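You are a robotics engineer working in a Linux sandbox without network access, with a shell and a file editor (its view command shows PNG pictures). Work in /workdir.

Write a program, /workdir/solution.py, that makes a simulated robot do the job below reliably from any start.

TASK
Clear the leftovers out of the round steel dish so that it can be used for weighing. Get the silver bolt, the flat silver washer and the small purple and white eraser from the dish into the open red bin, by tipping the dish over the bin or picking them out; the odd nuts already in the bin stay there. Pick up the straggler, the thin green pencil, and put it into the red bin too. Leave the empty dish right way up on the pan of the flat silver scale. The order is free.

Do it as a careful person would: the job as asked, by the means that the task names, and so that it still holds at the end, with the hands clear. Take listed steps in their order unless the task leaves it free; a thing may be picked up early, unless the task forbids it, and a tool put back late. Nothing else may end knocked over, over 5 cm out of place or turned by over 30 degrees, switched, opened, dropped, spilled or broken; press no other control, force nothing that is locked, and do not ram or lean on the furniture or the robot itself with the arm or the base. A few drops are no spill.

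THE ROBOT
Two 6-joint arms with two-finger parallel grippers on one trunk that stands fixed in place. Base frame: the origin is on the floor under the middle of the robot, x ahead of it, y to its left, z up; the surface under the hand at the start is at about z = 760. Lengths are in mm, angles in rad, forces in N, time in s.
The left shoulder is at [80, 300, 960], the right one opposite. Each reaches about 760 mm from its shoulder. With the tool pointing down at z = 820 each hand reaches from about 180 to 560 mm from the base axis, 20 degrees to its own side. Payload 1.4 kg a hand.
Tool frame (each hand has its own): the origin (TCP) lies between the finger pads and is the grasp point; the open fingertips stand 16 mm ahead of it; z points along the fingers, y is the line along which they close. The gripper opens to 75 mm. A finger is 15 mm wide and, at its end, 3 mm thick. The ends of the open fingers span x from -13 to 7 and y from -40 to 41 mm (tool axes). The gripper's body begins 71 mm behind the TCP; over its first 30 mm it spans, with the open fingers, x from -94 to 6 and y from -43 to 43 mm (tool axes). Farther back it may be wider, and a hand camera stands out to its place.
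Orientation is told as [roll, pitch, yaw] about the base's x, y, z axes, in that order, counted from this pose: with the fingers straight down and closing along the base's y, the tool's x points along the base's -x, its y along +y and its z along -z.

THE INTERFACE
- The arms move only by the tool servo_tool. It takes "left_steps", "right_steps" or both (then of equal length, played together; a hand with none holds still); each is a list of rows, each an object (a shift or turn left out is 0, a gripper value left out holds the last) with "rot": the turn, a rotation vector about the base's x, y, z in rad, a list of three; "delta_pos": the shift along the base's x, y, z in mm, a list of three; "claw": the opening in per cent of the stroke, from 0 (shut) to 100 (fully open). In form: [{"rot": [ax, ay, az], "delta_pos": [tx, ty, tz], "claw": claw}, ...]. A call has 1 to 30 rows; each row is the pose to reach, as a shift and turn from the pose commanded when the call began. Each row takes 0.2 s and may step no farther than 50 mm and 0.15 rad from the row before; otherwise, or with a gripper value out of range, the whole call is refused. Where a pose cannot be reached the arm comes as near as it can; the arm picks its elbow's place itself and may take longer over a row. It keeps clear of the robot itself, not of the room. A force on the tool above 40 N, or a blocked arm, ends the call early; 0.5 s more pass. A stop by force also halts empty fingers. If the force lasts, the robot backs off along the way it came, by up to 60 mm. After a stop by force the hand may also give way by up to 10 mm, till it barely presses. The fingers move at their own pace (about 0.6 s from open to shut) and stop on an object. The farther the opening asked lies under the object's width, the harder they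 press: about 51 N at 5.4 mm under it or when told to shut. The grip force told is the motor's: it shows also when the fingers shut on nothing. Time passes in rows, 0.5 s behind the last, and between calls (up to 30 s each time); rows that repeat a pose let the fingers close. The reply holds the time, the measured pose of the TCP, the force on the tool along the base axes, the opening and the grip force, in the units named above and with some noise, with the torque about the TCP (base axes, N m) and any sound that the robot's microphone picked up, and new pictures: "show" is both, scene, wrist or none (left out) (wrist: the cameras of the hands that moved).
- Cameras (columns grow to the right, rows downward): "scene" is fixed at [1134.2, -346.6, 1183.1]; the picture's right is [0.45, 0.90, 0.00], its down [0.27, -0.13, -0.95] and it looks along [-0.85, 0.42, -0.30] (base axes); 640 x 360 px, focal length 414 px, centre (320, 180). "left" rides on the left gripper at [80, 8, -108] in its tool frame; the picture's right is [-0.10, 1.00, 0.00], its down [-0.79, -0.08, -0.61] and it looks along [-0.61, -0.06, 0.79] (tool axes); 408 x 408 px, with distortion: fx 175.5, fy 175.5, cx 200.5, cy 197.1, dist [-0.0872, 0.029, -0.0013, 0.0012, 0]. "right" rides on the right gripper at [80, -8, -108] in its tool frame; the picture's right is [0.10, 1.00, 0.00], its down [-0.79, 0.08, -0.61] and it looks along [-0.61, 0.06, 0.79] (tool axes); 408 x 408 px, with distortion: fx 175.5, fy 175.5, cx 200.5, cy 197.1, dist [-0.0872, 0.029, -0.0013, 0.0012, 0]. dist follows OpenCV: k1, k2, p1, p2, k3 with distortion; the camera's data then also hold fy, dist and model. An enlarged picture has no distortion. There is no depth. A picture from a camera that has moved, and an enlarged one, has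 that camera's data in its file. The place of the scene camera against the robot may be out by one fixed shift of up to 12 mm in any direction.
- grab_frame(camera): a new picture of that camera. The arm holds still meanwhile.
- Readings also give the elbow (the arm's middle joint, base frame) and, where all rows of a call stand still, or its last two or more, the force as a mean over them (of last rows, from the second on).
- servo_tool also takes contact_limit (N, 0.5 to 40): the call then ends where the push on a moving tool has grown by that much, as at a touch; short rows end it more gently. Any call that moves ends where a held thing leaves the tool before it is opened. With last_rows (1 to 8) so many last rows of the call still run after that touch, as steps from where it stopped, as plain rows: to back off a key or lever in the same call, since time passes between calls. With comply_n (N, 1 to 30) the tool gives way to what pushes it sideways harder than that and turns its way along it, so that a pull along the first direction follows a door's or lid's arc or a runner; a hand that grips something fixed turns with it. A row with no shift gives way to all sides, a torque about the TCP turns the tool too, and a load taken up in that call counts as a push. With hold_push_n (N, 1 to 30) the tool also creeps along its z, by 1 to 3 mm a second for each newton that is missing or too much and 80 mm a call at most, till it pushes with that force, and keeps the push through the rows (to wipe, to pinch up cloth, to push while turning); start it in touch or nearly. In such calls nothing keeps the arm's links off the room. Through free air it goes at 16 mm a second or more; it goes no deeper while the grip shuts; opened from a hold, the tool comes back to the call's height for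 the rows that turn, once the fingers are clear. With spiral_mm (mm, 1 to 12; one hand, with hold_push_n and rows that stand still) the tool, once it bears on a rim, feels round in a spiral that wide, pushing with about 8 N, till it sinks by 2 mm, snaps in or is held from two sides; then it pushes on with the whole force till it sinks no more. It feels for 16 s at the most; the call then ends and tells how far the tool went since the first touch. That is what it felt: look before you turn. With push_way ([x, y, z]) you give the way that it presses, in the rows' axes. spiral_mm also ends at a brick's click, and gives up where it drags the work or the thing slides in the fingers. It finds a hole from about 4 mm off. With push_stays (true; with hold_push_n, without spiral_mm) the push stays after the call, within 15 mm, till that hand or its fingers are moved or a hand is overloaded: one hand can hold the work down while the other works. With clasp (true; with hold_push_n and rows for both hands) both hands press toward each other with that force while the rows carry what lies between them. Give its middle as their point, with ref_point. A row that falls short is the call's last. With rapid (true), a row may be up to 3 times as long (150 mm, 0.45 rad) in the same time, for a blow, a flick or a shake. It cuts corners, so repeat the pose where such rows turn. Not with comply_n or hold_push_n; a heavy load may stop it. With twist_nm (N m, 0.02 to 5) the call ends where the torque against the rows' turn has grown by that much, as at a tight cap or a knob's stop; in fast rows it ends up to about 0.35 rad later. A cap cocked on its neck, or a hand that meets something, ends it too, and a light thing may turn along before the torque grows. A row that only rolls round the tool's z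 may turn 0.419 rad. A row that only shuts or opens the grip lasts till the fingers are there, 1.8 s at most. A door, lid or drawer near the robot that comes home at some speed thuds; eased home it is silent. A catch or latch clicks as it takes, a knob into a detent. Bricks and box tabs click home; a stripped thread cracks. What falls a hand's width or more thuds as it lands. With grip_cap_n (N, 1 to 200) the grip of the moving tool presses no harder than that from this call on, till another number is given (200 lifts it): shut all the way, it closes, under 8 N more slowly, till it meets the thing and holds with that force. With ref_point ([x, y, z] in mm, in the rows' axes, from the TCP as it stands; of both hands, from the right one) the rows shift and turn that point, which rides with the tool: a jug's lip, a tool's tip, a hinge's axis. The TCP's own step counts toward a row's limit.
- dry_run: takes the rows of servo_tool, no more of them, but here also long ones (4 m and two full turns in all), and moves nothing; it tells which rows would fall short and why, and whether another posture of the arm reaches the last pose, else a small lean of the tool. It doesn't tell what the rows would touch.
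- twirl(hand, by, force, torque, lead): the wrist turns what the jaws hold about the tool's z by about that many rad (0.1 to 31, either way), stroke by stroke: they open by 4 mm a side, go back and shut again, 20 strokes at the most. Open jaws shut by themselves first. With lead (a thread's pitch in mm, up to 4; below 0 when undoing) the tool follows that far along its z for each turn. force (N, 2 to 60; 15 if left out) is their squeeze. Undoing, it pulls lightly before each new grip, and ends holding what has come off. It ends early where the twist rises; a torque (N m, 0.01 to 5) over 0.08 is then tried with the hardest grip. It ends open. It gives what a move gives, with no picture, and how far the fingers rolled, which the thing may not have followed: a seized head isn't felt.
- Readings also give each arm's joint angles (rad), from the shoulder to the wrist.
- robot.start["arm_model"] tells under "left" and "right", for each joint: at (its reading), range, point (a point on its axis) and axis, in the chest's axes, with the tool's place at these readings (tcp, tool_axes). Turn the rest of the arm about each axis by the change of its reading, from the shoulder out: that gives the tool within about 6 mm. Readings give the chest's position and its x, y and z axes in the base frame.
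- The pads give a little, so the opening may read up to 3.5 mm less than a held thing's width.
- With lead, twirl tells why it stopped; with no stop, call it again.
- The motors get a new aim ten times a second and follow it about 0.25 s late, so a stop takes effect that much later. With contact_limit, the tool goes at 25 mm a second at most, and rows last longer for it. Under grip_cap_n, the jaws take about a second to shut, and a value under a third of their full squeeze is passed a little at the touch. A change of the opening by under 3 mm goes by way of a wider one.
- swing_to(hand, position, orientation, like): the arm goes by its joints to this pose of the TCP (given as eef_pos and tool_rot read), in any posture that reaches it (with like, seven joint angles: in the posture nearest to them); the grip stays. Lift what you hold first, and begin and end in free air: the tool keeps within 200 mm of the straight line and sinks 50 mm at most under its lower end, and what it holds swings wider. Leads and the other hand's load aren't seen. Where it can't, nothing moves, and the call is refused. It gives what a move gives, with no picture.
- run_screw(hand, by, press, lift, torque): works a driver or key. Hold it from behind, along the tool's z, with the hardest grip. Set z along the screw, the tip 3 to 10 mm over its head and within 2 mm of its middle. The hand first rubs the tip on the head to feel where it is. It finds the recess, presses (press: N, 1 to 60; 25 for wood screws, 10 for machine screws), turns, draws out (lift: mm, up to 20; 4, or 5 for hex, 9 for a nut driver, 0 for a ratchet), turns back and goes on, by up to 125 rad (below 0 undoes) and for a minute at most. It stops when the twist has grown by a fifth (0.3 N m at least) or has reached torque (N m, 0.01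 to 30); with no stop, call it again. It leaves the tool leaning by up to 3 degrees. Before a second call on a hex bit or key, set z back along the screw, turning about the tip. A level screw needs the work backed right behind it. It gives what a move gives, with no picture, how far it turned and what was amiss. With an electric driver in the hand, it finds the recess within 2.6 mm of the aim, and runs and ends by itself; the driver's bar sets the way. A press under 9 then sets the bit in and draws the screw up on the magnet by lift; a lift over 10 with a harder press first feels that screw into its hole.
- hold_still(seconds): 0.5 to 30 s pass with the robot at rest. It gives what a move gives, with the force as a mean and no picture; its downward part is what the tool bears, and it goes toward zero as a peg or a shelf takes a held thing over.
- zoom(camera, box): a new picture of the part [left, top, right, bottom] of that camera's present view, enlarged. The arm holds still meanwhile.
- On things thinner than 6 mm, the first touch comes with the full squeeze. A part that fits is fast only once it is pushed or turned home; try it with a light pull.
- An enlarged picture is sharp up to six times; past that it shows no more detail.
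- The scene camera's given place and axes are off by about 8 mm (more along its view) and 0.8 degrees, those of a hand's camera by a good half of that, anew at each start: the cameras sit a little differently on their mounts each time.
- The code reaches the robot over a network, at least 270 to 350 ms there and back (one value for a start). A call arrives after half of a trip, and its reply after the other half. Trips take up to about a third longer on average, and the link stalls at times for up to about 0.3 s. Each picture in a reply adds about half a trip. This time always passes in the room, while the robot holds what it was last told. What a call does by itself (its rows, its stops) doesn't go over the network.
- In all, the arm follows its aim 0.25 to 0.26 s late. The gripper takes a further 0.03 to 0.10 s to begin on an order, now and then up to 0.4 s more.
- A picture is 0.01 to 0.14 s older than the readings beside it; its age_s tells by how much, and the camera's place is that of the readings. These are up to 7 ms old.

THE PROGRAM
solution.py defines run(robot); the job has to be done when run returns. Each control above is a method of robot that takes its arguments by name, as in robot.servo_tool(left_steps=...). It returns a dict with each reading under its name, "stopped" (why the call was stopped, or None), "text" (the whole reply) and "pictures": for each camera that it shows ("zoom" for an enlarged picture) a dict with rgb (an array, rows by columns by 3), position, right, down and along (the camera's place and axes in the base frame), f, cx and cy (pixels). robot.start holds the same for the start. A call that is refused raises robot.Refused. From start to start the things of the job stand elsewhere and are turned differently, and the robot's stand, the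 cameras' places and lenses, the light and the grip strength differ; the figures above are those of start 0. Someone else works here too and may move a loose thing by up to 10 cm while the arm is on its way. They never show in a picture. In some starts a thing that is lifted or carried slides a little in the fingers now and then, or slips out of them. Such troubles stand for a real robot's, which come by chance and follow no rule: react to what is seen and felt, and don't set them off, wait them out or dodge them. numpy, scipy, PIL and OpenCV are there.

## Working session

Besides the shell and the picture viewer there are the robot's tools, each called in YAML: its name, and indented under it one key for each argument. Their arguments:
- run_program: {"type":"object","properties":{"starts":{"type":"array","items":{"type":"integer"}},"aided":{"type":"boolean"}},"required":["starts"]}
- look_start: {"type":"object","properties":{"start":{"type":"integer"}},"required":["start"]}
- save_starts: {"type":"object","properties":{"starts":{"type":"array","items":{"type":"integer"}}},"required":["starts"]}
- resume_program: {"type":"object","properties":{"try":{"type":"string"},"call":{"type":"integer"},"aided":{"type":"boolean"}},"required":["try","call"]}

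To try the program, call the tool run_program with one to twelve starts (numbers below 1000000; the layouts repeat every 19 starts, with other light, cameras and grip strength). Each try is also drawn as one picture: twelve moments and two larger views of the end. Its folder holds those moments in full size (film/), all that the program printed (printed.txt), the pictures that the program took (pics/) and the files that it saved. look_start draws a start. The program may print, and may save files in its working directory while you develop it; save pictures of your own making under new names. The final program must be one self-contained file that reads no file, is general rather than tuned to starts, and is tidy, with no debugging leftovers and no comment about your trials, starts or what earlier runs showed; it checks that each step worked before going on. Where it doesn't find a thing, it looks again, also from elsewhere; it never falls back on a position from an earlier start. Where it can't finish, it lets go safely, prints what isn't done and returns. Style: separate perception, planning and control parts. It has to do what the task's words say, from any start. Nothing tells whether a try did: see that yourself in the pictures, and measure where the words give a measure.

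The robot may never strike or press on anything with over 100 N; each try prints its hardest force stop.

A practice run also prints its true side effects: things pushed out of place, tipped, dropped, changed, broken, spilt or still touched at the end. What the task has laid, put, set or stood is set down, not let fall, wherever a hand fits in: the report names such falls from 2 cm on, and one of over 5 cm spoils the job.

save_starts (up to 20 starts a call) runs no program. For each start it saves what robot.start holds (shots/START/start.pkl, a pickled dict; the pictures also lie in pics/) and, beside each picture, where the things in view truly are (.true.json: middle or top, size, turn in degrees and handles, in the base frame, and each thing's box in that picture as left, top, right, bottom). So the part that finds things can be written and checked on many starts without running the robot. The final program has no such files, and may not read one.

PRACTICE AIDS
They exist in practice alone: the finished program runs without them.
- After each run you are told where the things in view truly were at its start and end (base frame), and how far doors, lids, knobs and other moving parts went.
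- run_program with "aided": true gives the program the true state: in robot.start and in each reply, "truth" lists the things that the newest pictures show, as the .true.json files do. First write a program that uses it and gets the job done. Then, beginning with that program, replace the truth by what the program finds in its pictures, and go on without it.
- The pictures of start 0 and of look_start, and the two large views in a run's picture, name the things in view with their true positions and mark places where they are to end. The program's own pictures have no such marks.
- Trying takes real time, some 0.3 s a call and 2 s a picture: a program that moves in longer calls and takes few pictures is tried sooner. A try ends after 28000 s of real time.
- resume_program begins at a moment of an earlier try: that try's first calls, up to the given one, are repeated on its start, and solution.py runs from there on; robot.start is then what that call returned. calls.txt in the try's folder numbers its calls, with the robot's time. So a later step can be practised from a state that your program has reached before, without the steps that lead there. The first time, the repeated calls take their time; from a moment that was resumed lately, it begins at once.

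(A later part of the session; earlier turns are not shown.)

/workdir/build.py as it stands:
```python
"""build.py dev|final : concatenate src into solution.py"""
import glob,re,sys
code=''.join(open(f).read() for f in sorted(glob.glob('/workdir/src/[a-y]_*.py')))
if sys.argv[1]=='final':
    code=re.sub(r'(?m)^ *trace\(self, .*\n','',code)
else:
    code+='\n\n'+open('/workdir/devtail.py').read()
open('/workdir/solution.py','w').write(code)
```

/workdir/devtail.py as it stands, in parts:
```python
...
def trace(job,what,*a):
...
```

View /workdir/runs/007_start0/film.png

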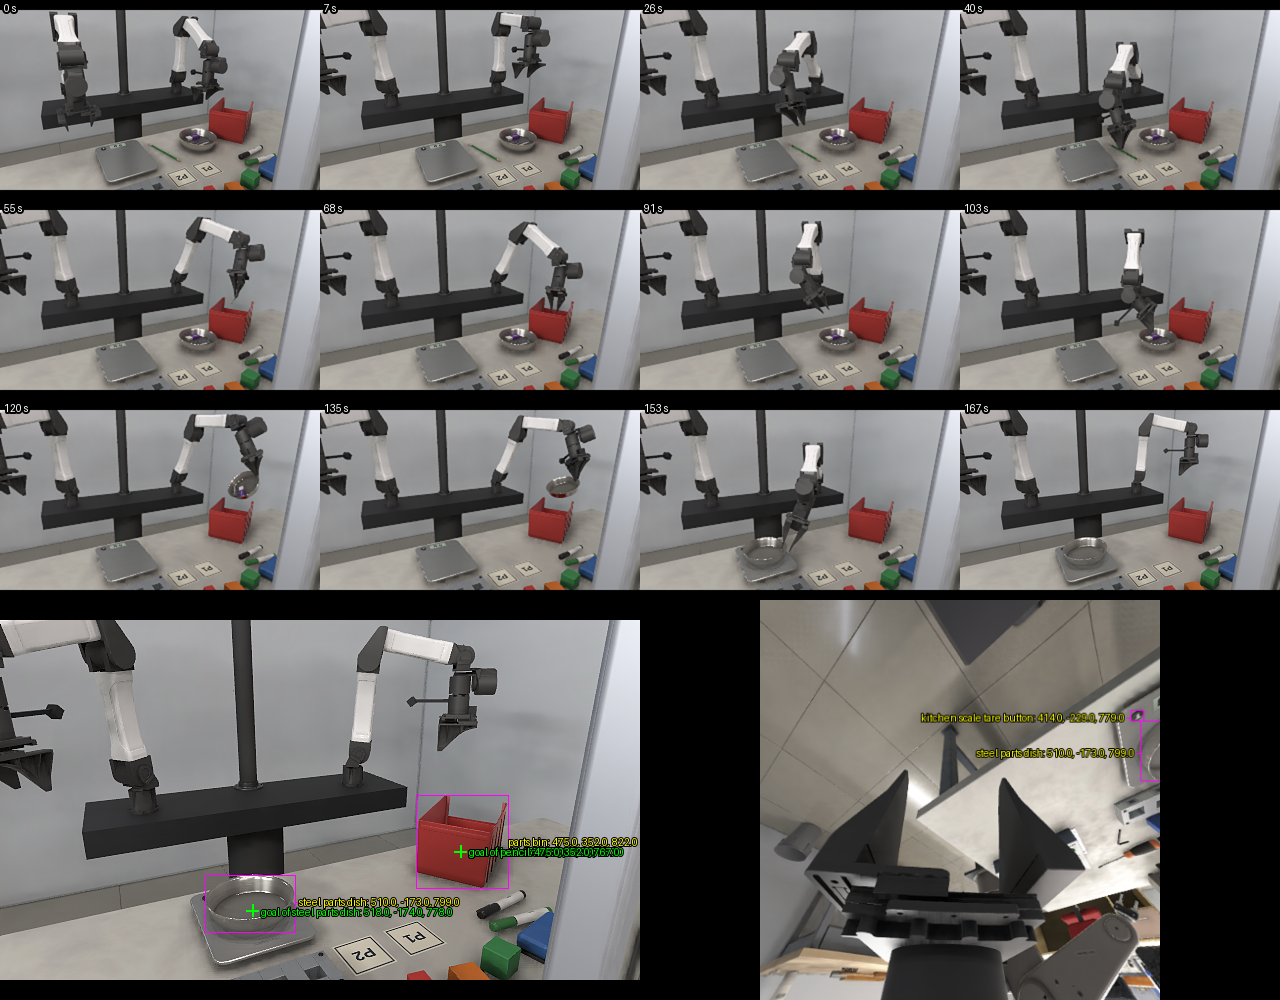

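run_program:
  starts: [1,2,3,4,5,6,7,8,9,10,11,12]
  aided: true

```text
start 1: the program ran to its end; ended at 34 s after 15 calls; force stops 0; side effects: none; picture: runs/008_start1/film.png
truly, at the start (base frame, mm): bolt middle [555.0, 180.0, 783.0], turned -90.0 degrees; parts bin middle [483.0, 402.0, 822.0], turned 1.0 degrees; eraser middle [487.0, 180.0, 780.0], turned -90.0 degrees; washer middle [523.0, 180.0, 775.0], turned -90.0 degrees; pencil middle [426.0, 14.0, 764.0], turned 159.0 degrees; steel parts dish middle [520.0, 180.0, 781.0], turned -90.0 degrees; kitchen scale pan top [518.0, -120.0, 778.0], turned -90.0 degrees; kitchen scale tare button middle [414.0, -175.0, 779.0], slid to -0.0 (shut 0.0, open 2.0); kitchen scale middle [500.0, -120.0, 769.0], turned -90.0 degrees; marker pen middle [665.0, 320.0, 769.0], turned -82.0 degrees; console power switch middle [779.0, -455.0, 821.0], turned to 0.0 degrees (shut 0.0, open 90.0); marker pen middle [715.0, 310.0, 769.0], turned -94.0 degrees; park button middle [708.0, -604.0, 814.0], slid to -0.0 (shut 0.0, open 4.0)
truly, at the end (base frame, mm): bolt middle [555.0, 180.0, 783.0], turned -90.0 degrees; parts bin middle [483.0, 402.0, 822.0], turned 1.0 degrees; eraser middle [487.0, 180.0, 780.0], turned -90.0 degrees; washer middle [523.0, 180.0, 775.0], turned -90.0 degrees; pencil middle [426.0, 14.0, 764.0], turned 159.0 degrees; steel parts dish middle [520.0, 180.0, 781.0], turned -90.0 degrees; kitchen scale pan top [518.0, -120.0, 778.0], turned -90.0 degrees; kitchen scale middle [500.0, -120.0, 769.0], turned -90.0 degrees; kitchen scale tare button middle [414.0, -175.0, 779.0], slid to -0.0 (shut 0.0, open 2.0); marker pen middle [665.0, 320.0, 769.0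], turned -82.0 degrees; wooden cube middle [805.0, 90.0, 780.0], turned -101.0 degrees; wooden cube middle [785.0, 175.0, 780.0], turned -76.0 degrees; square peg middle [815.0, -5.0, 797.0], turned -99.0 degrees; marker pen middle [715.0, 310.0, 769.0], turned -94.0 degrees; square peg middle [823.0, -75.0, 797.0], turned -92.0 degrees; square peg middle [815.0, -145.0, 797.0], turned -85.0 degrees
truly, parts that move: kitchen scale tare button slides from 0 (shut) to 2 (open) mm: -0 at the start, -0 to -0 on the way, -0 at the end; console power switch turns from 0 (shut) to 90 (open) degrees: 0 at the start, 0 to 0 on the way, 0 at the end; park button slides from 0 (shut) to 4 (open) mm: -0 at the start, -0 to -0 on the way, -0 at the end
<run_path>.Setback: the pencil is not under the hand

start 2: the program ran to its end; ended at 104 s after 46 calls; force stops 0; side effects: none; picture: runs/008_start2/film.png
truly, at the start (base frame, mm): bolt middle [594.0, 60.0, 783.0], turned -90.0 degrees; parts bin middle [448.0, 322.0, 822.0], turned -25.0 degrees; eraser middle [526.0, 60.0, 780.0], turned -90.0 degrees; washer middle [562.0, 60.0, 775.0], turned -90.0 degrees; pencil middle [509.0, -41.0, 764.0], turned 2.0 degrees; steel parts dish middle [559.0, 60.0, 781.0], turned -90.0 degrees; kitchen scale pan top [557.0, -240.0, 778.0], turned -90.0 degrees; kitchen scale tare button middle [453.0, -295.0, 779.0], slid to -0.0 (shut 0.0, open 2.0); nut middle [422.0, 269.0, 768.0], turned 118.0 degrees; nut middle [439.0, 305.0, 768.0], turned 95.0 degrees; nut middle [453.0, 260.0, 768.0], turned 113.0 degrees; nut middle [473.0, 294.0, 768.0], turned 113.0 degrees; kitchen scale middle [539.0, -240.0, 769.0], turned -90.0 degrees; marker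 pen middle [704.0, 200.0, 769.0], turned -82.0 degrees; marker pen middle [754.0, 190.0, 769.0], turned -94.0 degrees
truly, at the end (base frame, mm): bolt middle [583.0, 68.0, 783.0], turned -60.0 degrees; parts bin middle [448.0, 322.0, 822.0], turned -25.0 degrees; eraser middle [521.0, 64.0, 780.0], turned -70.0 degrees; washer middle [551.0, 86.0, 775.0], turned -62.0 degrees; steel parts dish middle [546.0, 52.0, 781.0], turned -77.0 degrees; kitchen scale pan top [557.0, -240.0, 778.0], turned -90.0 degrees; kitchen scale middle [539.0, -240.0, 769.0], turned -90.0 degrees; marker pen middle [704.0, 200.0, 769.0], turned -82.0 degrees; marker pen middle [754.0, 190.0, 769.0], turned -94.0 degrees; kitchen scale tare button middle [453.0, -295.0, 779.0], slid to -0.0 (shut 0.0, open 2.0); wooden cube middle [824.0, 55.0, 780.0], turned -76.0 degrees; wooden cube middle [844.0, -30.0, 780.0], turned -101.0 degrees; board eraser middle [824.0, 175.0, 776.0], turned -78.0 degrees; square peg middle [854.0, -125.0, 797.0], turned -99.0 degrees; square peg middle [862.0, -195.0, 797.0], turned -92.0 degrees; square peg middle [854.0, -265.0, 797.0], turned -85.0 degrees
truly, parts that move: kitchen scale tare button slides from 0 (shut) to 2 (open) mm: -0 at the start, -0 to -0 on the way, -0 at the end
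<run_path>.Setback: the left arm was stopped: stopped in row 8 (left hand): the held thing left the tool; the commanded pose is now the measured one

start 3: the program ran to its end; ended at 94 s after 41 calls; force stops 0; side effects: none; picture: runs/008_start3/film.png
truly, at the start (base frame, mm): bolt middle [586.0, 110.0, 783.0], turned -90.0 degrees; parts bin middle [492.0, 378.0, 822.0], turned -125.0 degrees; eraser middle [518.0, 110.0, 780.0], turned -90.0 degrees; washer middle [554.0, 110.0, 775.0], turned -90.0 degrees; pencil middle [529.0, -41.0, 764.0], turned 8.0 degrees; steel parts dish middle [551.0, 110.0, 781.0], turned -90.0 degrees; kitchen scale pan top [549.0, -190.0, 778.0], turned -90.0 degrees; kitchen scale tare button middle [445.0, -245.0, 779.0], slid to -0.0 (shut 0.0, open 2.0); kitchen scale middle [531.0, -190.0, 769.0], turned -90.0 degrees; servo button middle [708.0, -400.0, 814.0], slid to -0.0 (shut 0.0, open 4.0); console power switch middle [779.0, -405.0, 821.0], turned to 0.0 degrees (shut 0.0, open 90.0); park button middle [708.0, -554.0, 814.0], slid to -0.0 (shut 0.0, open 4.0); marker pen middle [696.0, 250.0, 769.0], turned -82.0 degrees; joint selector middle [775.0, -478.0, 821.0], turned to -67.5 degrees (shut -68.0, open 68.0)
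truly, at the end (base frame, mm): bolt middle [586.0, 110.0, 783.0], turned -90.0 degrees; parts bin middle [492.0, 378.0, 822.0], turned -124.0 degrees; eraser middle [518.0, 110.0, 780.0], turned -90.0 degrees; washer middle [554.0, 110.0, 775.0], turned -90.0 degrees; steel parts dish middle [551.0, 110.0, 781.0], turned -90.0 degrees; kitchen scale pan top [549.0, -190.0, 778.0], turned -90.0 degrees; marker pen middle [696.0, 250.0, 769.0], turned -82.0 degrees; marker pen middle [746.0, 240.0, 769.0], turned -94.0 degrees; wooden cube middle [816.0, 105.0, 780.0], turned -76.0 degrees; board eraser middle [816.0, 225.0, 776.0], turned -78.0 degrees; wooden cube middle [836.0, 20.0, 780.0], turned -101.0 degrees; square peg middle [846.0, -75.0, 797.0], turned -99.0 degrees; kitchen scale middle [531.0, -190.0, 769.0], turned -90.0 degrees; square peg middle [854.0, -145.0, 797.0], turned -92.0 degrees; kitchen scale tare button middle [445.0, -245.0, 779.0], slid to -0.0 (shut 0.0, open 2.0); whiteboard middle [1029.0, 100.0, 1009.0], turned -74.0 degrees
truly, parts that move: kitchen scale tare button slides from 0 (shut) to 2 (open) mm: -0 at the start, -0 to -0 on the way, -0 at the end; servo button slides from 0 (shut) to 4 (open) mm: -0 at the start, -0 to -0 on the way, -0 at the end; console power switch turns from 0 (shut) to 90 (open) degrees: 0 at the start, 0 to 0 on the way, 0 at the end; park button slides from 0 (shut) to 4 (open) mm: -0 at the start, -0 to -0 on the way, -0 at the end; joint selector turns from -68 (shut) to 68 (open) degrees: -67.5 at the start, -67.5 to -67.5 on the way, -67.5 at the end
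<run_path>.Setback: the dish is not under the hand

start 4: the program ran to its end; ended at 192 s after 84 calls; force stops 0; side effects: none; picture: runs/008_start4/film.png
truly, at the start (base frame, mm): bolt middle [505.0, 228.0, 783.0], turned -90.0 degrees; parts bin middle [411.0, 496.0, 822.0], turned 122.0 degrees; eraser middle [437.0, 228.0, 780.0], turned -90.0 degrees; washer middle [473.0, 228.0, 775.0], turned -90.0 degrees; pencil middle [411.0, 75.0, 764.0], turned 29.0 degrees; steel parts dish middle [470.0, 228.0, 781.0], turned -90.0 degrees; kitchen scale pan top [468.0, -72.0, 778.0], turned -90.0 degrees; kitchen scale tare button middle [364.0, -127.0, 779.0], slid to -0.0 (shut 0.0, open 2.0); nut middle [428.0, 505.0, 768.0], turned -118.0 degrees; marker pen middle [615.0, 368.0, 769.0], turned -82.0 degrees; kitchen scale middle [450.0, -72.0, 769.0], turned -90.0 degrees; nut middle [406.0, 533.0, 768.0], turned -101.0 degrees; nut middle [462.0, 526.0, 768.0], turned -96.0 degrees; nut middle [441.0, 551.0, 768.0], turned -100.0 degrees; marker pen middle [665.0, 358.0, 769.0], turned -94.0 degrees; board eraser middle [715.0, 343.0, 776.0], turned -78.0 degrees
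truly, at the end (base frame, mm): bolt middle [418.0, 470.0, 773.0], turned -167.0 degrees; parts bin middle [411.0, 496.0, 822.0], turned 122.0 degrees; eraser middle [369.0, 428.0, 770.0], turned 28.0 degrees; washer middle [416.0, 489.0, 769.0], turned 17.0 degrees; pencil middle [430.0, 486.0, 768.0], turned 31.0 degrees; steel parts dish middle [466.0, -78.0, 799.0], turned 173.0 degrees; nut middle [406.0, 533.0, 768.0], turned -101.0 degrees; nut middle [409.0, 455.0, 768.0], turned -137.0 degrees; nut middle [429.0, 506.0, 768.0], turned -120.0 degrees; nut middle [441.0, 551.0, 768.0], turned -100.0 degrees; nut middle [455.0, 482.0, 768.0], turned -117.0 degrees; nut middle [462.0, 526.0, 768.0], turned -96.0 degrees; nut middle [475.0, 496.0, 768.0], turned -101.0 degrees
truly, parts that move: kitchen scale tare button slides from 0 (shut) to 2 (open) mm: -0 at the start, -0 to -0 on the way, -0 at the end; park button slides from 0 (shut) to 4 (open) mm: -0 at the start, -0 to -0 on the way, -0 at the end; rig speed dial turns from -50 (shut) to 50 (open) degrees: -50 at the start, -50 to -50 on the way, -50 at the end; rig power switch turns from 0 (shut) to 90 (open) degrees: 0 at the start, 0 to 0 on the way, 0 at the end; servo button slides from 0 (shut) to 4 (open) mm: -0 at the start, -0 to -0 on the way, -0 at the end

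start 5: the program ran to its end; ended at 89 s after 38 calls; force stops 0; side effects: none; picture: runs/008_start5/film.png
truly, at the start (base frame, mm): bolt middle [555.0, 33.0, 783.0], turned -90.0 degrees; parts bin middle [459.0, 374.0, 822.0], turned -153.0 degrees; eraser middle [487.0, 33.0, 780.0], turned -90.0 degrees; washer middle [523.0, 33.0, 775.0], turned -90.0 degrees; pencil middle [497.0, -125.0, 764.0], turned 159.0 degrees; steel parts dish middle [520.0, 33.0, 781.0], turned -90.0 degrees; kitchen scale pan top [518.0, -267.0, 778.0], turned -90.0 degrees; kitchen scale tare button middle [414.0, -322.0, 779.0], slid to -0.0 (shut 0.0, open 2.0); kitchen scale middle [500.0, -267.0, 769.0], turned -90.0 degrees; nut middle [422.0, 372.0, 768.0], turned -16.0 degrees; nut middle [407.0, 409.0, 768.0], turned -15.0 degrees; nut middle [452.0, 392.0, 768.0], turned -33.0 degrees; nut middle [434.0, 427.0, 768.0], turned -11.0 degrees; nut middle [464.0, 437.0, 768.0], turned -17.0 degrees; servo button middle [708.0, -450.0, 814.0], slid to -0.0 (shut 0.0, open 4.0); upright button middle [708.0, -501.0, 814.0], slid to -0.0 (shut 0.0, open 4.0)
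truly, at the end (base frame, mm): bolt middle [555.0, 33.0, 783.0], turned -90.0 degrees; parts bin middle [459.0, 374.0, 822.0], turned -153.0 degrees; eraser middle [487.0, 33.0, 780.0], turned -90.0 degrees; washer middle [523.0, 33.0, 775.0], turned -90.0 degrees; pencil middle [469.0, 378.0, 774.0], turned 119.0 degrees; steel parts dish middle [520.0, 33.0, 781.0], turned -90.0 degrees; kitchen scale pan top [518.0, -267.0, 778.0], turned -90.0 degrees; marker pen middle [665.0, 173.0, 769.0], turned -82.0 degrees; marker pen middle [715.0, 163.0, 769.0], turned -94.0 degrees; nut middle [422.0, 372.0, 768.0], turned -16.0 degrees; nut middle [452.0, 392.0, 768.0], turned -32.0 degrees; board eraser middle [785.0, 148.0, 776.0], turned -78.0 degrees; wooden cube middle [785.0, 28.0, 780.0], turned -76.0 degrees; nut middle [407.0, 409.0, 768.0], turned -15.0 degrees; nut middle [434.0, 427.0, 768.0], turned -11.0 degrees; nut middle [464.0, 437.0, 768.0], turned -17.0 degrees
truly, parts that move: kitchen scale tare button slides from 0 (shut) to 2 (open) mm: -0 at the start, -0 to -0 on the way, -0 at the end; servo button slides from 0 (shut) to 4 (open) mm: -0 at the start, -0 to -0 on the way, -0 at the end; upright button slides from 0 (shut) to 4 (open) mm: -0 at the start, -0 to -0 on the way, -0 at the end
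<run_path>.Setback: the dish is not under the hand

start 6: the program ran to its end; ended at 178 s after 81 calls; force stops 0; side effects: none; picture: runs/008_start6/film.png
truly, at the start (base frame, mm): bolt middle [555.0, 89.0, 783.0], turned -90.0 degrees; parts bin middle [493.0, 298.0, 822.0], turned -114.0 degrees; eraser middle [487.0, 89.0, 780.0], turned -90.0 degrees; washer middle [523.0, 89.0, 775.0], turned -90.0 degrees; pencil middle [439.0, -48.0, 764.0], turned -179.0 degrees; steel parts dish middle [520.0, 89.0, 781.0], turned -90.0 degrees; kitchen scale pan top [518.0, -211.0, 778.0], turned -90.0 degrees; kitchen scale tare button middle [414.0, -266.0, 779.0], slid to -0.0 (shut 0.0, open 2.0); nut middle [431.0, 291.0, 768.0], turned 24.0 degrees; kitchen scale middle [500.0, -211.0, 769.0], turned -90.0 degrees; nut middle [440.0, 323.0, 768.0], turned 29.0 degrees; nut middle [457.0, 350.0, 768.0], turned 23.0 degrees; nut middle [465.0, 273.0, 768.0], turned 24.0 degrees; nut middle [476.0, 307.0, 768.0], turned 7.0 degrees; nut middle [488.0, 338.0, 768.0], turned -7.0 degrees; nut middle [527.0, 319.0, 768.0], turned -11.0 degrees
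truly, at the end (base frame, mm): bolt middle [562.0, 224.0, 770.0], turned 33.0 degrees; parts bin middle [493.0, 298.0, 822.0], turned -114.0 degrees; pencil middle [499.0, 290.0, 774.0], turned 157.0 degrees; steel parts dish middle [509.0, -223.0, 799.0], turned -179.0 degrees; kitchen scale pan top [518.0, -211.0, 778.0], turned -90.0 degrees; nut middle [457.0, 350.0, 768.0], turned 23.0 degrees; nut middle [440.0, 323.0, 768.0], turned 29.0 degrees; nut middle [430.0, 295.0, 768.0], turned 24.0 degrees; kitchen scale tare button middle [414.0, -266.0, 779.0], slid to -0.0 (shut 0.0, open 2.0); nut middle [488.0, 337.0, 768.0], turned -7.0 degrees; nut middle [477.0, 307.0, 768.0], turned 7.0 degrees; nut middle [466.0, 272.0, 768.0], turned 24.0 degrees; nut middle [527.0, 319.0, 768.0], turned -11.0 degrees
truly, parts that move: kitchen scale tare button slides from 0 (shut) to 2 (open) mm: -0 at the start, -0 to -0 on the way, -0 at the end; rig speed dial turns from -50 (shut) to 50 (open) degrees: -50 at the start, -50 to -50 on the way, -50 at the end; rig power switch turns from 0 (shut) to 90 (open) degrees: 0 at the start, 0 to 0 on the way, 0 at the end; flywheel guard turns from 0 (shut) to 92 (open) degrees: -0 at the start, -0 to -0 on the way, -0 at the end; servo button slides from 0 (shut) to 4 (open) mm: -0 at the start, -0 to -0 on the way, -0 at the end

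start 7: the program ran to its end; ended at 160 s after 70 calls; force stops 0; side effects: none; picture: runs/008_start7/film.png
truly, at the start (base frame, mm): bolt middle [269.0, 445.0, 783.0], turned -45.0 degrees; parts bin middle [30.0, 577.0, 822.0], turned -49.0 degrees; eraser middle [221.0, 397.0, 780.0], turned -45.0 degrees; washer middle [247.0, 422.0, 775.0], turned -45.0 degrees; pencil middle [377.0, 326.0, 764.0], turned 48.0 degrees; steel parts dish middle [245.0, 420.0, 781.0], turned -45.0 degrees; kitchen scale pan top [455.0, 206.0, 778.0], turned -45.0 degrees; kitchen scale middle [443.0, 194.0, 769.0], turned -45.0 degrees; kitchen scale tare button middle [421.0, 94.0, 779.0], slid to -0.0 (shut 0.0, open 2.0); square peg middle [584.0, 498.0, 797.0], turned -54.0 degrees; wooden cube middle [510.0, 558.0, 780.0], turned -56.0 degrees; square peg middle [639.0, 454.0, 797.0], turned -47.0 degrees; square peg middle [683.0, 399.0, 797.0], turned -40.0 degrees; wooden cube middle [436.0, 604.0, 780.0], turned -31.0 degrees; marker pen middle [248.0, 622.0, 769.0], turned -37.0 degrees; marker pen middle [291.0, 650.0, 769.0], turned -49.0 degrees
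truly, at the end (base frame, mm): bolt middle [85.0, 581.0, 773.0], turned -28.0 degrees; parts bin middle [30.0, 577.0, 822.0], turned -48.0 degrees; eraser middle [47.0, 537.0, 778.0], turned 79.0 degrees; washer middle [78.0, 548.0, 765.0], turned 80.0 degrees; pencil middle [29.0, 597.0, 768.0], turned 37.0 degrees; steel parts dish middle [483.0, 211.0, 799.0], turned 139.0 degrees; kitchen scale pan top [455.0, 206.0, 778.0], turned -45.0 degrees; marker pen middle [248.0, 622.0, 769.0], turned -37.0 degrees; marker pen middle [291.0, 650.0, 769.0], turned -49.0 degrees; nut middle [9.0, 518.0, 768.0], turned 89.0 degrees; nut middle [13.0, 566.0, 768.0], turned 71.0 degrees; nut middle [25.0, 617.0, 768.0], turned 54.0 degrees; board eraser middle [344.0, 682.0, 776.0], turned -33.0 degrees; nut middle [-15.0, 539.0, 768.0], turned 94.0 degrees; nut middle [-8.0, 589.0, 768.0], turned 58.0 degrees; wooden cube middle [436.0, 604.0, 780.0], turned -31.0 degrees
truly, parts that move: kitchen scale tare button slides from 0 (shut) to 2 (open) mm: -0 at the start, -0 to -0 on the way, -0 at the end; rig speed dial turns from -50 (shut) to 50 (open) degrees: -50 at the start, -50 to -50 on the way, -50 at the end; servo button slides from 0 (shut) to 4 (open) mm: -0 at the start, -0 to -0 on the way, -0 at the end; upright button slides from 0 (shut) to 4 (open) mm: -0 at the start, -0 to -0 on the way, -0 at the end

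start 8: the program ran to its end; ended at 58 s after 28 calls; force stops 0; side effects: dish is still touched; picture: runs/008_start8/film.png
truly, at the start (base frame, mm): bolt middle [571.0, 60.0, 783.0], turned -90.0 degrees; parts bin middle [501.0, 291.0, 822.0], turned -147.0 degrees; eraser middle [503.0, 60.0, 780.0], turned -90.0 degrees; washer middle [539.0, 60.0, 775.0], turned -90.0 degrees; pencil middle [628.0, -86.0, 764.0], turned -8.0 degrees; steel parts dish middle [536.0, 60.0, 781.0], turned -90.0 degrees; kitchen scale pan top [534.0, -240.0, 778.0], turned -90.0 degrees; kitchen scale tare button middle [430.0, -295.0, 779.0], slid to -0.0 (shut 0.0, open 2.0); nut middle [470.0, 341.0, 768.0], turned -4.0 degrees; nut middle [492.0, 308.0, 768.0], turned -26.0 degrees; nut middle [499.0, 354.0, 768.0], turned -10.0 degrees; nut middle [518.0, 327.0, 768.0], turned -40.0 degrees; kitchen scale middle [516.0, -240.0, 769.0], turned -90.0 degrees; nut middle [541.0, 290.0, 768.0], turned -44.0 degrees; marker pen middle [681.0, 200.0, 769.0], turned -82.0 degrees; marker pen middle [731.0, 190.0, 769.0], turned -94.0 degrees
truly, at the end (base frame, mm): bolt middle [572.0, 52.0, 783.0], turned 94.0 degrees; parts bin middle [501.0, 291.0, 822.0], turned -147.0 degrees; eraser middle [593.0, 61.0, 780.0], turned 89.0 degrees; washer middle [570.0, 43.0, 775.0], turned 134.0 degrees; pencil middle [628.0, -86.0, 764.0], turned -8.0 degrees; steel parts dish middle [619.0, 56.0, 782.0], turned 167.0 degrees; kitchen scale pan top [534.0, -240.0, 778.0], turned -90.0 degrees; marker pen middle [681.0, 200.0, 769.0], turned -82.0 degrees; marker pen middle [731.0, 190.0, 769.0], turned -94.0 degrees; wooden cube middle [801.0, 55.0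, 780.0], turned -76.0 degrees; board eraser middle [801.0, 175.0, 776.0], turned -78.0 degrees; wooden cube middle [821.0, -30.0, 780.0], turned -101.0 degrees; kitchen scale middle [516.0, -240.0, 769.0], turned -90.0 degrees; square peg middle [831.0, -125.0, 797.0], turned -99.0 degrees; kitchen scale tare button middle [430.0, -295.0, 779.0], slid to -0.0 (shut 0.0, open 2.0); square peg middle [839.0, -195.0, 797.0], turned -92.0 degrees
truly, parts that move: kitchen scale tare button slides from 0 (shut) to 2 (open) mm: -0 at the start, -0 to -0 on the way, -0 at the end
<run_path>.Setback: the left arm fell short

start 9: the program ran to its end; ended at 146 s after 64 calls; force stops 0; side effects: dish is still touched; picture: runs/008_start9/film.png
truly, at the start (base frame, mm): bolt middle [555.0, 182.0, 783.0], turned -90.0 degrees; parts bin middle [450.0, 391.0, 822.0], turned 89.0 degrees; eraser middle [487.0, 182.0, 780.0], turned -90.0 degrees; washer middle [523.0, 182.0, 775.0], turned -90.0 degrees; pencil middle [488.0, 35.0, 764.0], turned 156.0 degrees; steel parts dish middle [520.0, 182.0, 781.0], turned -90.0 degrees; kitchen scale pan top [518.0, -118.0, 778.0], turned -90.0 degrees; nut middle [427.0, 358.0, 768.0], turned -168.0 degrees; nut middle [470.0, 356.0, 768.0], turned -164.0 degrees; nut middle [469.0, 389.0, 768.0], turned -151.0 degrees; kitchen scale tare button middle [414.0, -173.0, 779.0], slid to -0.0 (shut 0.0, open 2.0); nut middle [503.0, 357.0, 768.0], turned -134.0 degrees; nut middle [466.0, 425.0, 768.0], turned -133.0 degrees; nut middle [505.0, 421.0, 768.0], turned -133.0 degrees; kitchen scale middle [500.0, -118.0, 769.0], turned -90.0 degrees; marker pen middle [665.0, 322.0, 769.0], turned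 -82.0 degrees
truly, at the end (base frame, mm): parts bin middle [450.0, 391.0, 822.0], turned 89.0 degrees; eraser middle [362.0, 374.0, 770.0], turned -68.0 degrees; steel parts dish middle [410.0, 472.0, 954.0], turned -180.0 degrees; kitchen scale pan top [518.0, -118.0, 778.0], turned -90.0 degrees; marker pen middle [665.0, 322.0, 769.0], turned -82.0 degrees; rig speed dial middle [757.0, 648.0, 816.0], turned to -50.0 degrees (shut -50.0, open 50.0); rig power switch middle [757.0, 726.0, 816.0], turned to 0.0 degrees (shut 0.0, open 90.0); marker pen middle [715.0, 312.0, 769.0], turned -94.0 degrees; kitchen scale tare button middle [414.0, -173.0, 779.0], slid to -0.0 (shut 0.0, open 2.0)
truly, parts that move: kitchen scale tare button slides from 0 (shut) to 2 (open) mm: -0 at the start, -0 to -0 on the way, -0 at the end; rig speed dial turns from -50 (shut) to 50 (open) degrees: -50 at the start, -50 to -50 on the way, -50 at the end; rig power switch turns from 0 (shut) to 90 (open) degrees: 0 at the start, 0 to 0 on the way, 0 at the end
<run_path>.Setback: no clear way for the left hand

start 10: the program ran to its end; ended at 47 s after 20 calls; force stops 0; side effects: none; picture: runs/008_start10/film.png
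truly, at the start (base frame, mm): bolt middle [605.0, 144.0, 783.0], turned -90.0 degrees; parts bin middle [601.0, 406.0, 822.0], turned 2.0 degrees; eraser middle [537.0, 144.0, 780.0], turned -90.0 degrees; washer middle [573.0, 144.0, 775.0], turned -90.0 degrees; pencil middle [472.0, -27.0, 764.0], turned -166.0 degrees; steel parts dish middle [570.0, 144.0, 781.0], turned -90.0 degrees; kitchen scale pan top [568.0, -156.0, 778.0], turned -90.0 degrees; kitchen scale middle [550.0, -156.0, 769.0], turned -90.0 degrees; marker pen middle [715.0, 284.0, 769.0], turned -82.0 degrees; marker pen middle [765.0, 274.0, 769.0], turned -94.0 degrees; board eraser middle [815.0, 259.0, 776.0], turned -78.0 degrees
truly, at the end (base frame, mm): bolt middle [605.0, 144.0, 783.0], turned -90.0 degrees; parts bin middle [601.0, 406.0, 822.0], turned 2.0 degrees; eraser middle [537.0, 144.0, 780.0], turned -90.0 degrees; washer middle [573.0, 144.0, 775.0], turned -90.0 degrees; pencil middle [472.0, -27.0, 764.0], turned -166.0 degrees; steel parts dish middle [570.0, 144.0, 781.0], turned -90.0 degrees; kitchen scale pan top [568.0, -156.0, 778.0], turned -90.0 degrees; kitchen scale middle [550.0, -156.0, 769.0], turned -90.0 degrees; square peg middle [865.0, -41.0, 797.0], turned -99.0 degrees; wooden cube middle [855.0, 54.0, 780.0], turned -101.0 degrees; kitchen scale tare button middle [464.0, -211.0, 779.0], slid to -0.0 (shut 0.0, open 2.0); wooden cube middle [835.0, 139.0, 780.0], turned -76.0 degrees; square peg middle [873.0, -111.0, 797.0], turned -92.0 degrees; square peg middle [865.0, -181.0, 797.0], turned -85.0 degrees; marker pen middle [715.0, 284.0, 769.0], turned -82.0 degrees; marker pen middle [765.0, 274.0, 769.0], turned -94.0 degrees
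truly, parts that move: kitchen scale tare button slides from 0 (shut) to 2 (open) mm: -0 at the start, -0 to -0 on the way, -0 at the end
<run_path>.Setback: the dish is out of the left hand's reach

start 11: the program ran to its end; ended at 182 s after 85 calls; force stops 0; side effects: none; picture: runs/008_start11/film.png
truly, at the start (base frame, mm): bolt middle [586.0, 110.0, 783.0], turned -90.0 degrees; parts bin middle [492.0, 376.0, 822.0], turned -158.0 degrees; eraser middle [518.0, 110.0, 780.0], turned -90.0 degrees; washer middle [554.0, 110.0, 775.0], turned -90.0 degrees; pencil middle [457.0, -25.0, 764.0], turned -177.0 degrees; steel parts dish middle [551.0, 110.0, 781.0], turned -90.0 degrees; kitchen scale pan top [549.0, -190.0, 778.0], turned -90.0 degrees; kitchen scale tare button middle [445.0, -245.0, 779.0], slid to -0.0 (shut 0.0, open 2.0); kitchen scale middle [531.0, -190.0, 769.0], turned -90.0 degrees; marker pen middle [696.0, 250.0, 769.0], turned -82.0 degrees; marker pen middle [746.0, 240.0, 769.0], turned -94.0 degrees; console power switch middle [779.0, -405.0, 821.0], turned to 0.0 degrees (shut 0.0, open 90.0); board eraser middle [816.0, 225.0, 776.0], turned -78.0 degrees
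truly, at the end (base frame, mm): parts bin middle [492.0, 376.0, 822.0], turned -158.0 degrees; eraser middle [518.0, 293.0, 775.0], turned 20.0 degrees; pencil middle [526.0, 373.0, 768.0], turned 125.0 degrees; steel parts dish middle [543.0, -183.0, 799.0], turned -171.0 degrees; kitchen scale pan top [549.0, -190.0, 778.0], turned -90.0 degrees; nut middle [471.0, 431.0, 768.0], turned -15.0 degrees; nut middle [486.0, 394.0, 768.0], turned -38.0 degrees; nut middle [503.0, 438.0, 768.0], turned -22.0 degrees; nut middle [516.0, 408.0, 768.0], turned -51.0 degrees; kitchen scale tare button middle [445.0, -245.0, 779.0], slid to -0.0 (shut 0.0, open 2.0); nut middle [542.0, 371.0, 768.0], turned -56.0 degrees
truly, parts that move: kitchen scale tare button slides from 0 (shut) to 2 (open) mm: -0 at the start, -0 to -0 on the way, -0 at the end; console power switch turns from 0 (shut) to 90 (open) degrees: 0 at the start, 0 to 0 on the way, 0 at the end; rig speed dial turns from -50 (shut) to 50 (open) degrees: -50 at the start, -50 to -50 on the way, -50 at the end; rig power switch turns from 0 (shut) to 90 (open) degrees: 0 at the start, 0 to 0 on the way, 0 at the end; flywheel guard turns from 0 (shut) to 92 (open) degrees: -0 at the start, -0 to -0 on the way, -0 at the end; flywheel turns from 0 (shut) to 360 (open) degrees: 0 at the start, 0 to 0 on the way, 0 at the end; servo button slides from 0 (shut) to 4 (open) mm: -0 at the start, -0 to -0 on the way, -0 at the end; upright button slides from 0 (shut) to 4 (open) mm: -0 at the start, -0 to -0 on the way, -0 at the end

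start 12: the program ran to its end; ended at 105 s after 44 calls; force stops 0; side effects: none; picture: runs/008_start12/film.png
truly, at the start (base frame, mm): bolt middle [555.0, 111.0, 783.0], turned -90.0 degrees; parts bin middle [445.0, 364.0, 822.0], turned 30.0 degrees; eraser middle [487.0, 111.0, 780.0], turned -90.0 degrees; washer middle [523.0, 111.0, 775.0], turned -90.0 degrees; pencil middle [589.0, -2.0, 764.0], turned 168.0 degrees; steel parts dish middle [520.0, 111.0, 781.0], turned -90.0 degrees; kitchen scale pan top [518.0, -189.0, 778.0], turned -90.0 degrees; kitchen scale tare button middle [414.0, -244.0, 779.0], slid to -0.0 (shut 0.0, open 2.0); kitchen scale middle [500.0, -189.0, 769.0], turned -90.0 degrees; marker pen middle [665.0, 251.0, 769.0], turned -82.0 degrees; marker pen middle [715.0, 241.0, 769.0], turned -94.0 degrees; square peg middle [815.0, -214.0, 797.0], turned -85.0 degrees; park button middle [708.0, -604.0, 814.0], slid to -0.0 (shut 0.0, open 4.0); joint selector middle [775.0, -528.0, 821.0], turned to -67.5 degrees (shut -68.0, open 68.0)
truly, at the end (base frame, mm): bolt middle [424.0, 351.0, 770.0], turned -158.0 degrees; parts bin middle [444.0, 364.0, 822.0], turned 30.0 degrees; eraser middle [402.0, 441.0, 770.0], turned -141.0 degrees; washer middle [443.0, 408.0, 765.0], turned -60.0 degrees; pencil middle [589.0, -2.0, 764.0], turned 168.0 degrees; steel parts dish middle [522.0, -202.0, 799.0], turned 175.0 degrees; kitchen scale pan top [518.0, -189.0, 778.0], turned -90.0 degrees; nut middle [404.0, 367.0, 768.0], turned 133.0 degrees; nut middle [425.0, 329.0, 768.0], turned 137.0 degrees; nut middle [455.0, 343.0, 768.0], turned 142.0 degrees; nut middle [482.0, 368.0, 768.0],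 turned 168.0 degrees; nut middle [443.0, 300.0, 768.0], turned 167.0 degrees; nut middle [473.0, 312.0, 768.0], turned 173.0 degrees; kitchen scale tare button middle [414.0, -244.0, 779.0], slid to -0.0 (shut 0.0, open 2.0); nut middle [499.0, 332.0, 768.0], turned 168.0 degrees
truly, parts that move: kitchen scale tare button slides from 0 (shut) to 2 (open) mm: -0 at the start, -0 to -0 on the way, -0 at the end; park button slides from 0 (shut) to 4 (open) mm: -0 at the start, -0 to -0 on the way, -0 at the end; joint selector turns from -68 (shut) to 68 (open) degrees: -67.5 at the start, -67.5 to -67.5 on the way, -67.5 at the end; servo button slides from 0 (shut) to 4 (open) mm: -0 at the start, -0 to -0 on the way, -0 at the end; upright button slides from 0 (shut) to 4 (open) mm: -0 at the start, -0 to -0 on the way, -0 at the end; console power switch turns from 0 (shut) to 90 (open) degrees: 0 at the start, 0 to 0 on the way, 0 at the end
```

```bash
cd /workdir
for i in 1 2 3 8 10; do echo "== $i"; grep -v '^  File\|^    [a-z_~^]\|^Traceback\|^real\|^   *[~^]' runs/008_start$i/out.txt | cut -c1-150; done; grep -h '^real' runs/008*/out.txt | cut -c1-16 | tr '\n' ' '
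```

```text
== 1
  6  17.0 spot bin [476. 410. 762.] yaw -1 w0.59 s0.92 tilt [0.8 0.2] | err [-7.  8.  3.] -2
  8  22.5 spot pencil [459.  12. 760.] yaw -21 w0.05 s1.00 tilt [0. 0.] | err [33. -2.  0.] 180
 10  26.4 spot pencil [436.  28. 760.] yaw 159 w1.00 s1.00 tilt [0. 0.] | err [10. 14.  0.] 0
 10  26.4 pencil plan -0.12
 12  30.4 spot pencil [418.  31. 760.] yaw 159 w0.77 s1.00 tilt [0. 0.] | err [-8. 17.  0.] 0
 15  33.6 spot pencil [409.  32. 760.] yaw 159 w0.40 s1.00 tilt [0. 0.] | err [-17.  18.   0.] -0
    Job(robot).do()
<run_path>.Setback: the pencil is not under the hand

== 2
  6  14.7 spot bin [457. 334. 760.] yaw -27 w0.58 s1.00 tilt [1.5 0.7] | err [ 9. 12.  0.] -2
  8  20.1 spot pencil [511. -46. 760.] yaw 2 w0.92 s1.00 tilt [0. 0.] | err [ 2. -5.  0.] -0
  8  20.1 pencil plan -0.28
 10  26.5 spot pencil [520. -41. 760.] yaw 2 w0.71 s0.50 tilt [0. 0.] | err [11. -0.  0.] 0
 12  28.3 spot pencil [528. -41. 760.] yaw 2 w0.73 s1.00 tilt [0. 0.] | err [19.  0.  0.] 0
 16  35.8 down pencil [ 0.63 -0.97  6.44] pencil[509, -41, 764] y2.0 t0
 17  37.9 shut pencil 5.4
 18  37.9 spot pencil [509. -41. 767.] yaw 2 w0.39 s0.50 tilt [0. 0.] | err [ 0. -2.  6.] 1
 19  40.8 hold pencil 5.4
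 22  48.0 spot bin [444. 329. 753.] yaw -25 w0.71 s0.90 tilt [-0.9 -1.5] | err [-4.  7. -7.] 0
 22  48.0 hold pencil 5.4
 22  48.0 into bin -0.09 [-0.02 -0.03 -0.  ]
 23  53.3 hold pencil 5.4
 26  60.3 met 14.22
 32  72.2 spot bin [457. 335. 757.] yaw -27 w0.50 s0.94 tilt [0.9 0.7] | err [ 9. 13. -2.] -2
 34  78.4 spot scale [ 540. -244.  766.] yaw -89 w0.92 s1.00 tilt [-0.2  1. ] | err [ 1. -4.  6.] 1
 36  82.3 spot dish [581.  62. 762.] yaw 1 w0.51 s1.00 tilt [ 0.2 -3.9] | err [22.  2.  2.] 0
 36  82.3 dish plan -3.11
 38  89.7 spot dish [560.  59. 765.] yaw -0 w0.64 s1.00 tilt [-0.6  0.8] | err [ 1. -1.  5.] 0
 41  93.2 spot dish [551.  60. 767.] yaw -1 w0.61 s1.00 tilt [0.2 1.6] | err [-8.  0.  7.] 0
 44  98.9 down dish [ 0.27 -1.14  0.32] s dish[559, 60, 781] y-90.0 t0
 45 100.9 shut dish 3.1
   STOPPED stopped in row 8 (left hand): the held thing left the tool; the commanded pose is now the measured one
    Job(robot).do()
<run_path>.Setback: the left arm was stopped: stopped in row 8 (left hand): the held thing left the tool; the commanded pose is now the measured one

== 3
  6  15.8 spot bin [496. 368. 751.] yaw -123 w0.71 s1.00 tilt [-1.  -2.9] | err [  4. -10.  -9.] 2
  8  21.0 spot pencil [523. -38. 760.] yaw 9 w0.99 s1.00 tilt [0. 0.] | err [-6.  3.  0.] 1
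  8  21.0 pencil plan -0.28
 10  25.9 spot pencil [527. -37. 760.] yaw 9 w0.99 s1.00 tilt [0. 0.] | err [-2.  4.  0.] 1
 15  34.0 down pencil [ 1.5  -1.09  2.04] pencil[529, -41, 764] y8.0 t0
 16  36.0 shut pencil 5.8
 17  36.0 spot pencil 
 18  38.7 hold pencil 5.8
 21  45.8 spot bin [503. 370. 748.] yaw -124 w0.76 s0.88 tilt [ 1.4 -2.4] | err [ 11.  -8. -12.] 1
 21  45.8 hold pencil 5.8
 21  45.8 into bin -0.09 [ 0.02 -0.04 -0.  ]
 22  51.1 hold pencil 5.8
 25  57.8 met 13.15
 31  70.3 spot bin [488. 364. 754.] yaw -124 w0.61 s0.94 tilt [-0.6 -0.6] | err [ -4. -14.  -6.] 0
 33  75.6 spot scale [ 537. -194.  758.] yaw -89 w0.92 s1.00 tilt [-2.  -2.8] | err [ 6. -4. -2.] 1
 35  79.1 spot dish [551. 113. 761.] yaw -8 w0.70 s1.00 tilt [ 0.1 -2.1] | err [-0.  3.  1.] 0
 35  79.1 dish plan -1.7
 37  84.7 spot dish [610. 151. 768.] yaw 0 w0.57 s0.84 tilt [ 1.  -0.4] | err [59. 41.  8.] 0
 37  84.7 dish plan -1.7
 39  89.3 spot dish [685. 139. 766.] yaw -1 w0.53 s1.00 tilt [3.8 0.4] | err [134.  29.   6.] 0
 39  89.3 dish plan -1.7
 41  93.2 spot dish [703. 141. 767.] yaw -0 w0.48 s1.00 tilt [1.2 0.2] | err [152.  31.   7.] 0
    Job(robot).do()
<run_path>.Setback: the dish is not under the hand

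== 8
  6  15.6 spot bin [497. 294. 768.] yaw -148 w0.53 s1.00 tilt [-4.   5.8] | err [-4.  3.  9.] -1
  8  20.9 spot scale [ 525. -274.  760.] yaw -91 w0.54 s1.00 tilt [-0.8  0.4] | err [  9. -34.  -0.] -1
 10  24.9 spot dish [554.  50. 758.] yaw 1 w0.44 s1.00 tilt [1.6 1.4] | err [ 18. -10.  -2.] 0
 12  27.8 spot dish [561.  41. 761.] yaw 0 w0.51 s1.00 tilt [0.2 0.8] | err [ 25. -19.   1.] 0
 12  27.8 dish plan -3.11
 15  33.8 spot dish [594.  35. 763.] yaw 0 w0.67 s0.96 tilt [-2.   3.2] | err [ 58. -25.   3.] 0
 15  33.8 dish plan -3.17
 18  41.0 spot dish [599.  39. 766.] yaw -0 w0.54 s1.00 tilt [-1.3 -1.3] | err [ 63. -21.   6.] 0
 24  50.3 down dish [ 3.71 -1.85  5.49] s dish[544, 50, 798] y-81.0 t28
 25  52.4 shut dish 0.0
    Job(robot).do()
<run_path>.Setback: the left arm fell short

== 10
  6  16.8 spot bin [597. 411. 756.] yaw 1 w0.65 s0.95 tilt [1.8 0.3] | err [-4.  5. -3.] -1
  8  22.0 spot scale [ 553. -155.  759.] yaw -90 w0.91 s1.00 tilt [-0.5 -1.6] | err [ 3.  1. -1.] -0
 10  26.0 spot dish [568. 150. 760.] yaw 4 w0.68 s0.96 tilt [ 0.7 -0.5] | err [-2.  6. -0.] 0
 10  26.0 dish plan -1.78
 14  34.3 spot dish [519.  22. 761.] yaw -1 w0.61 s0.69 tilt [ 0.7 -0.3] | err [ -51. -122.    1.] 0
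 14  34.3 dish plan -1.78
 17  39.6 spot dish [658. -82. 765.] yaw 0 w0.51 s1.00 tilt [ 1.2 -1.8] | err [  88. -226.    5.] 0
 17  39.6 dish plan -1.96
 20  45.8 spot dish [ 709. -147.  769.] yaw -4 w0.57 s1.00 tilt [-0.2 -3.8] | err [ 139. -291.    9.] 0
 20  45.8 dish plan -inf
    Job(robot).do()
<run_path>.Setback: the dish is out of the left hand's reach

real 46 cpu 7 [' real 60 cpu 9 [' real 272 cpu 12  real 160 cpu 10  real 136 cpu 9 [ real 131 cpu 13  real 280 cpu 16  real 127 cpu 9 [ real 263 cpu 11  real 224 cpu 11  real 87 cpu 10 [ real 206 cpu 17  
```

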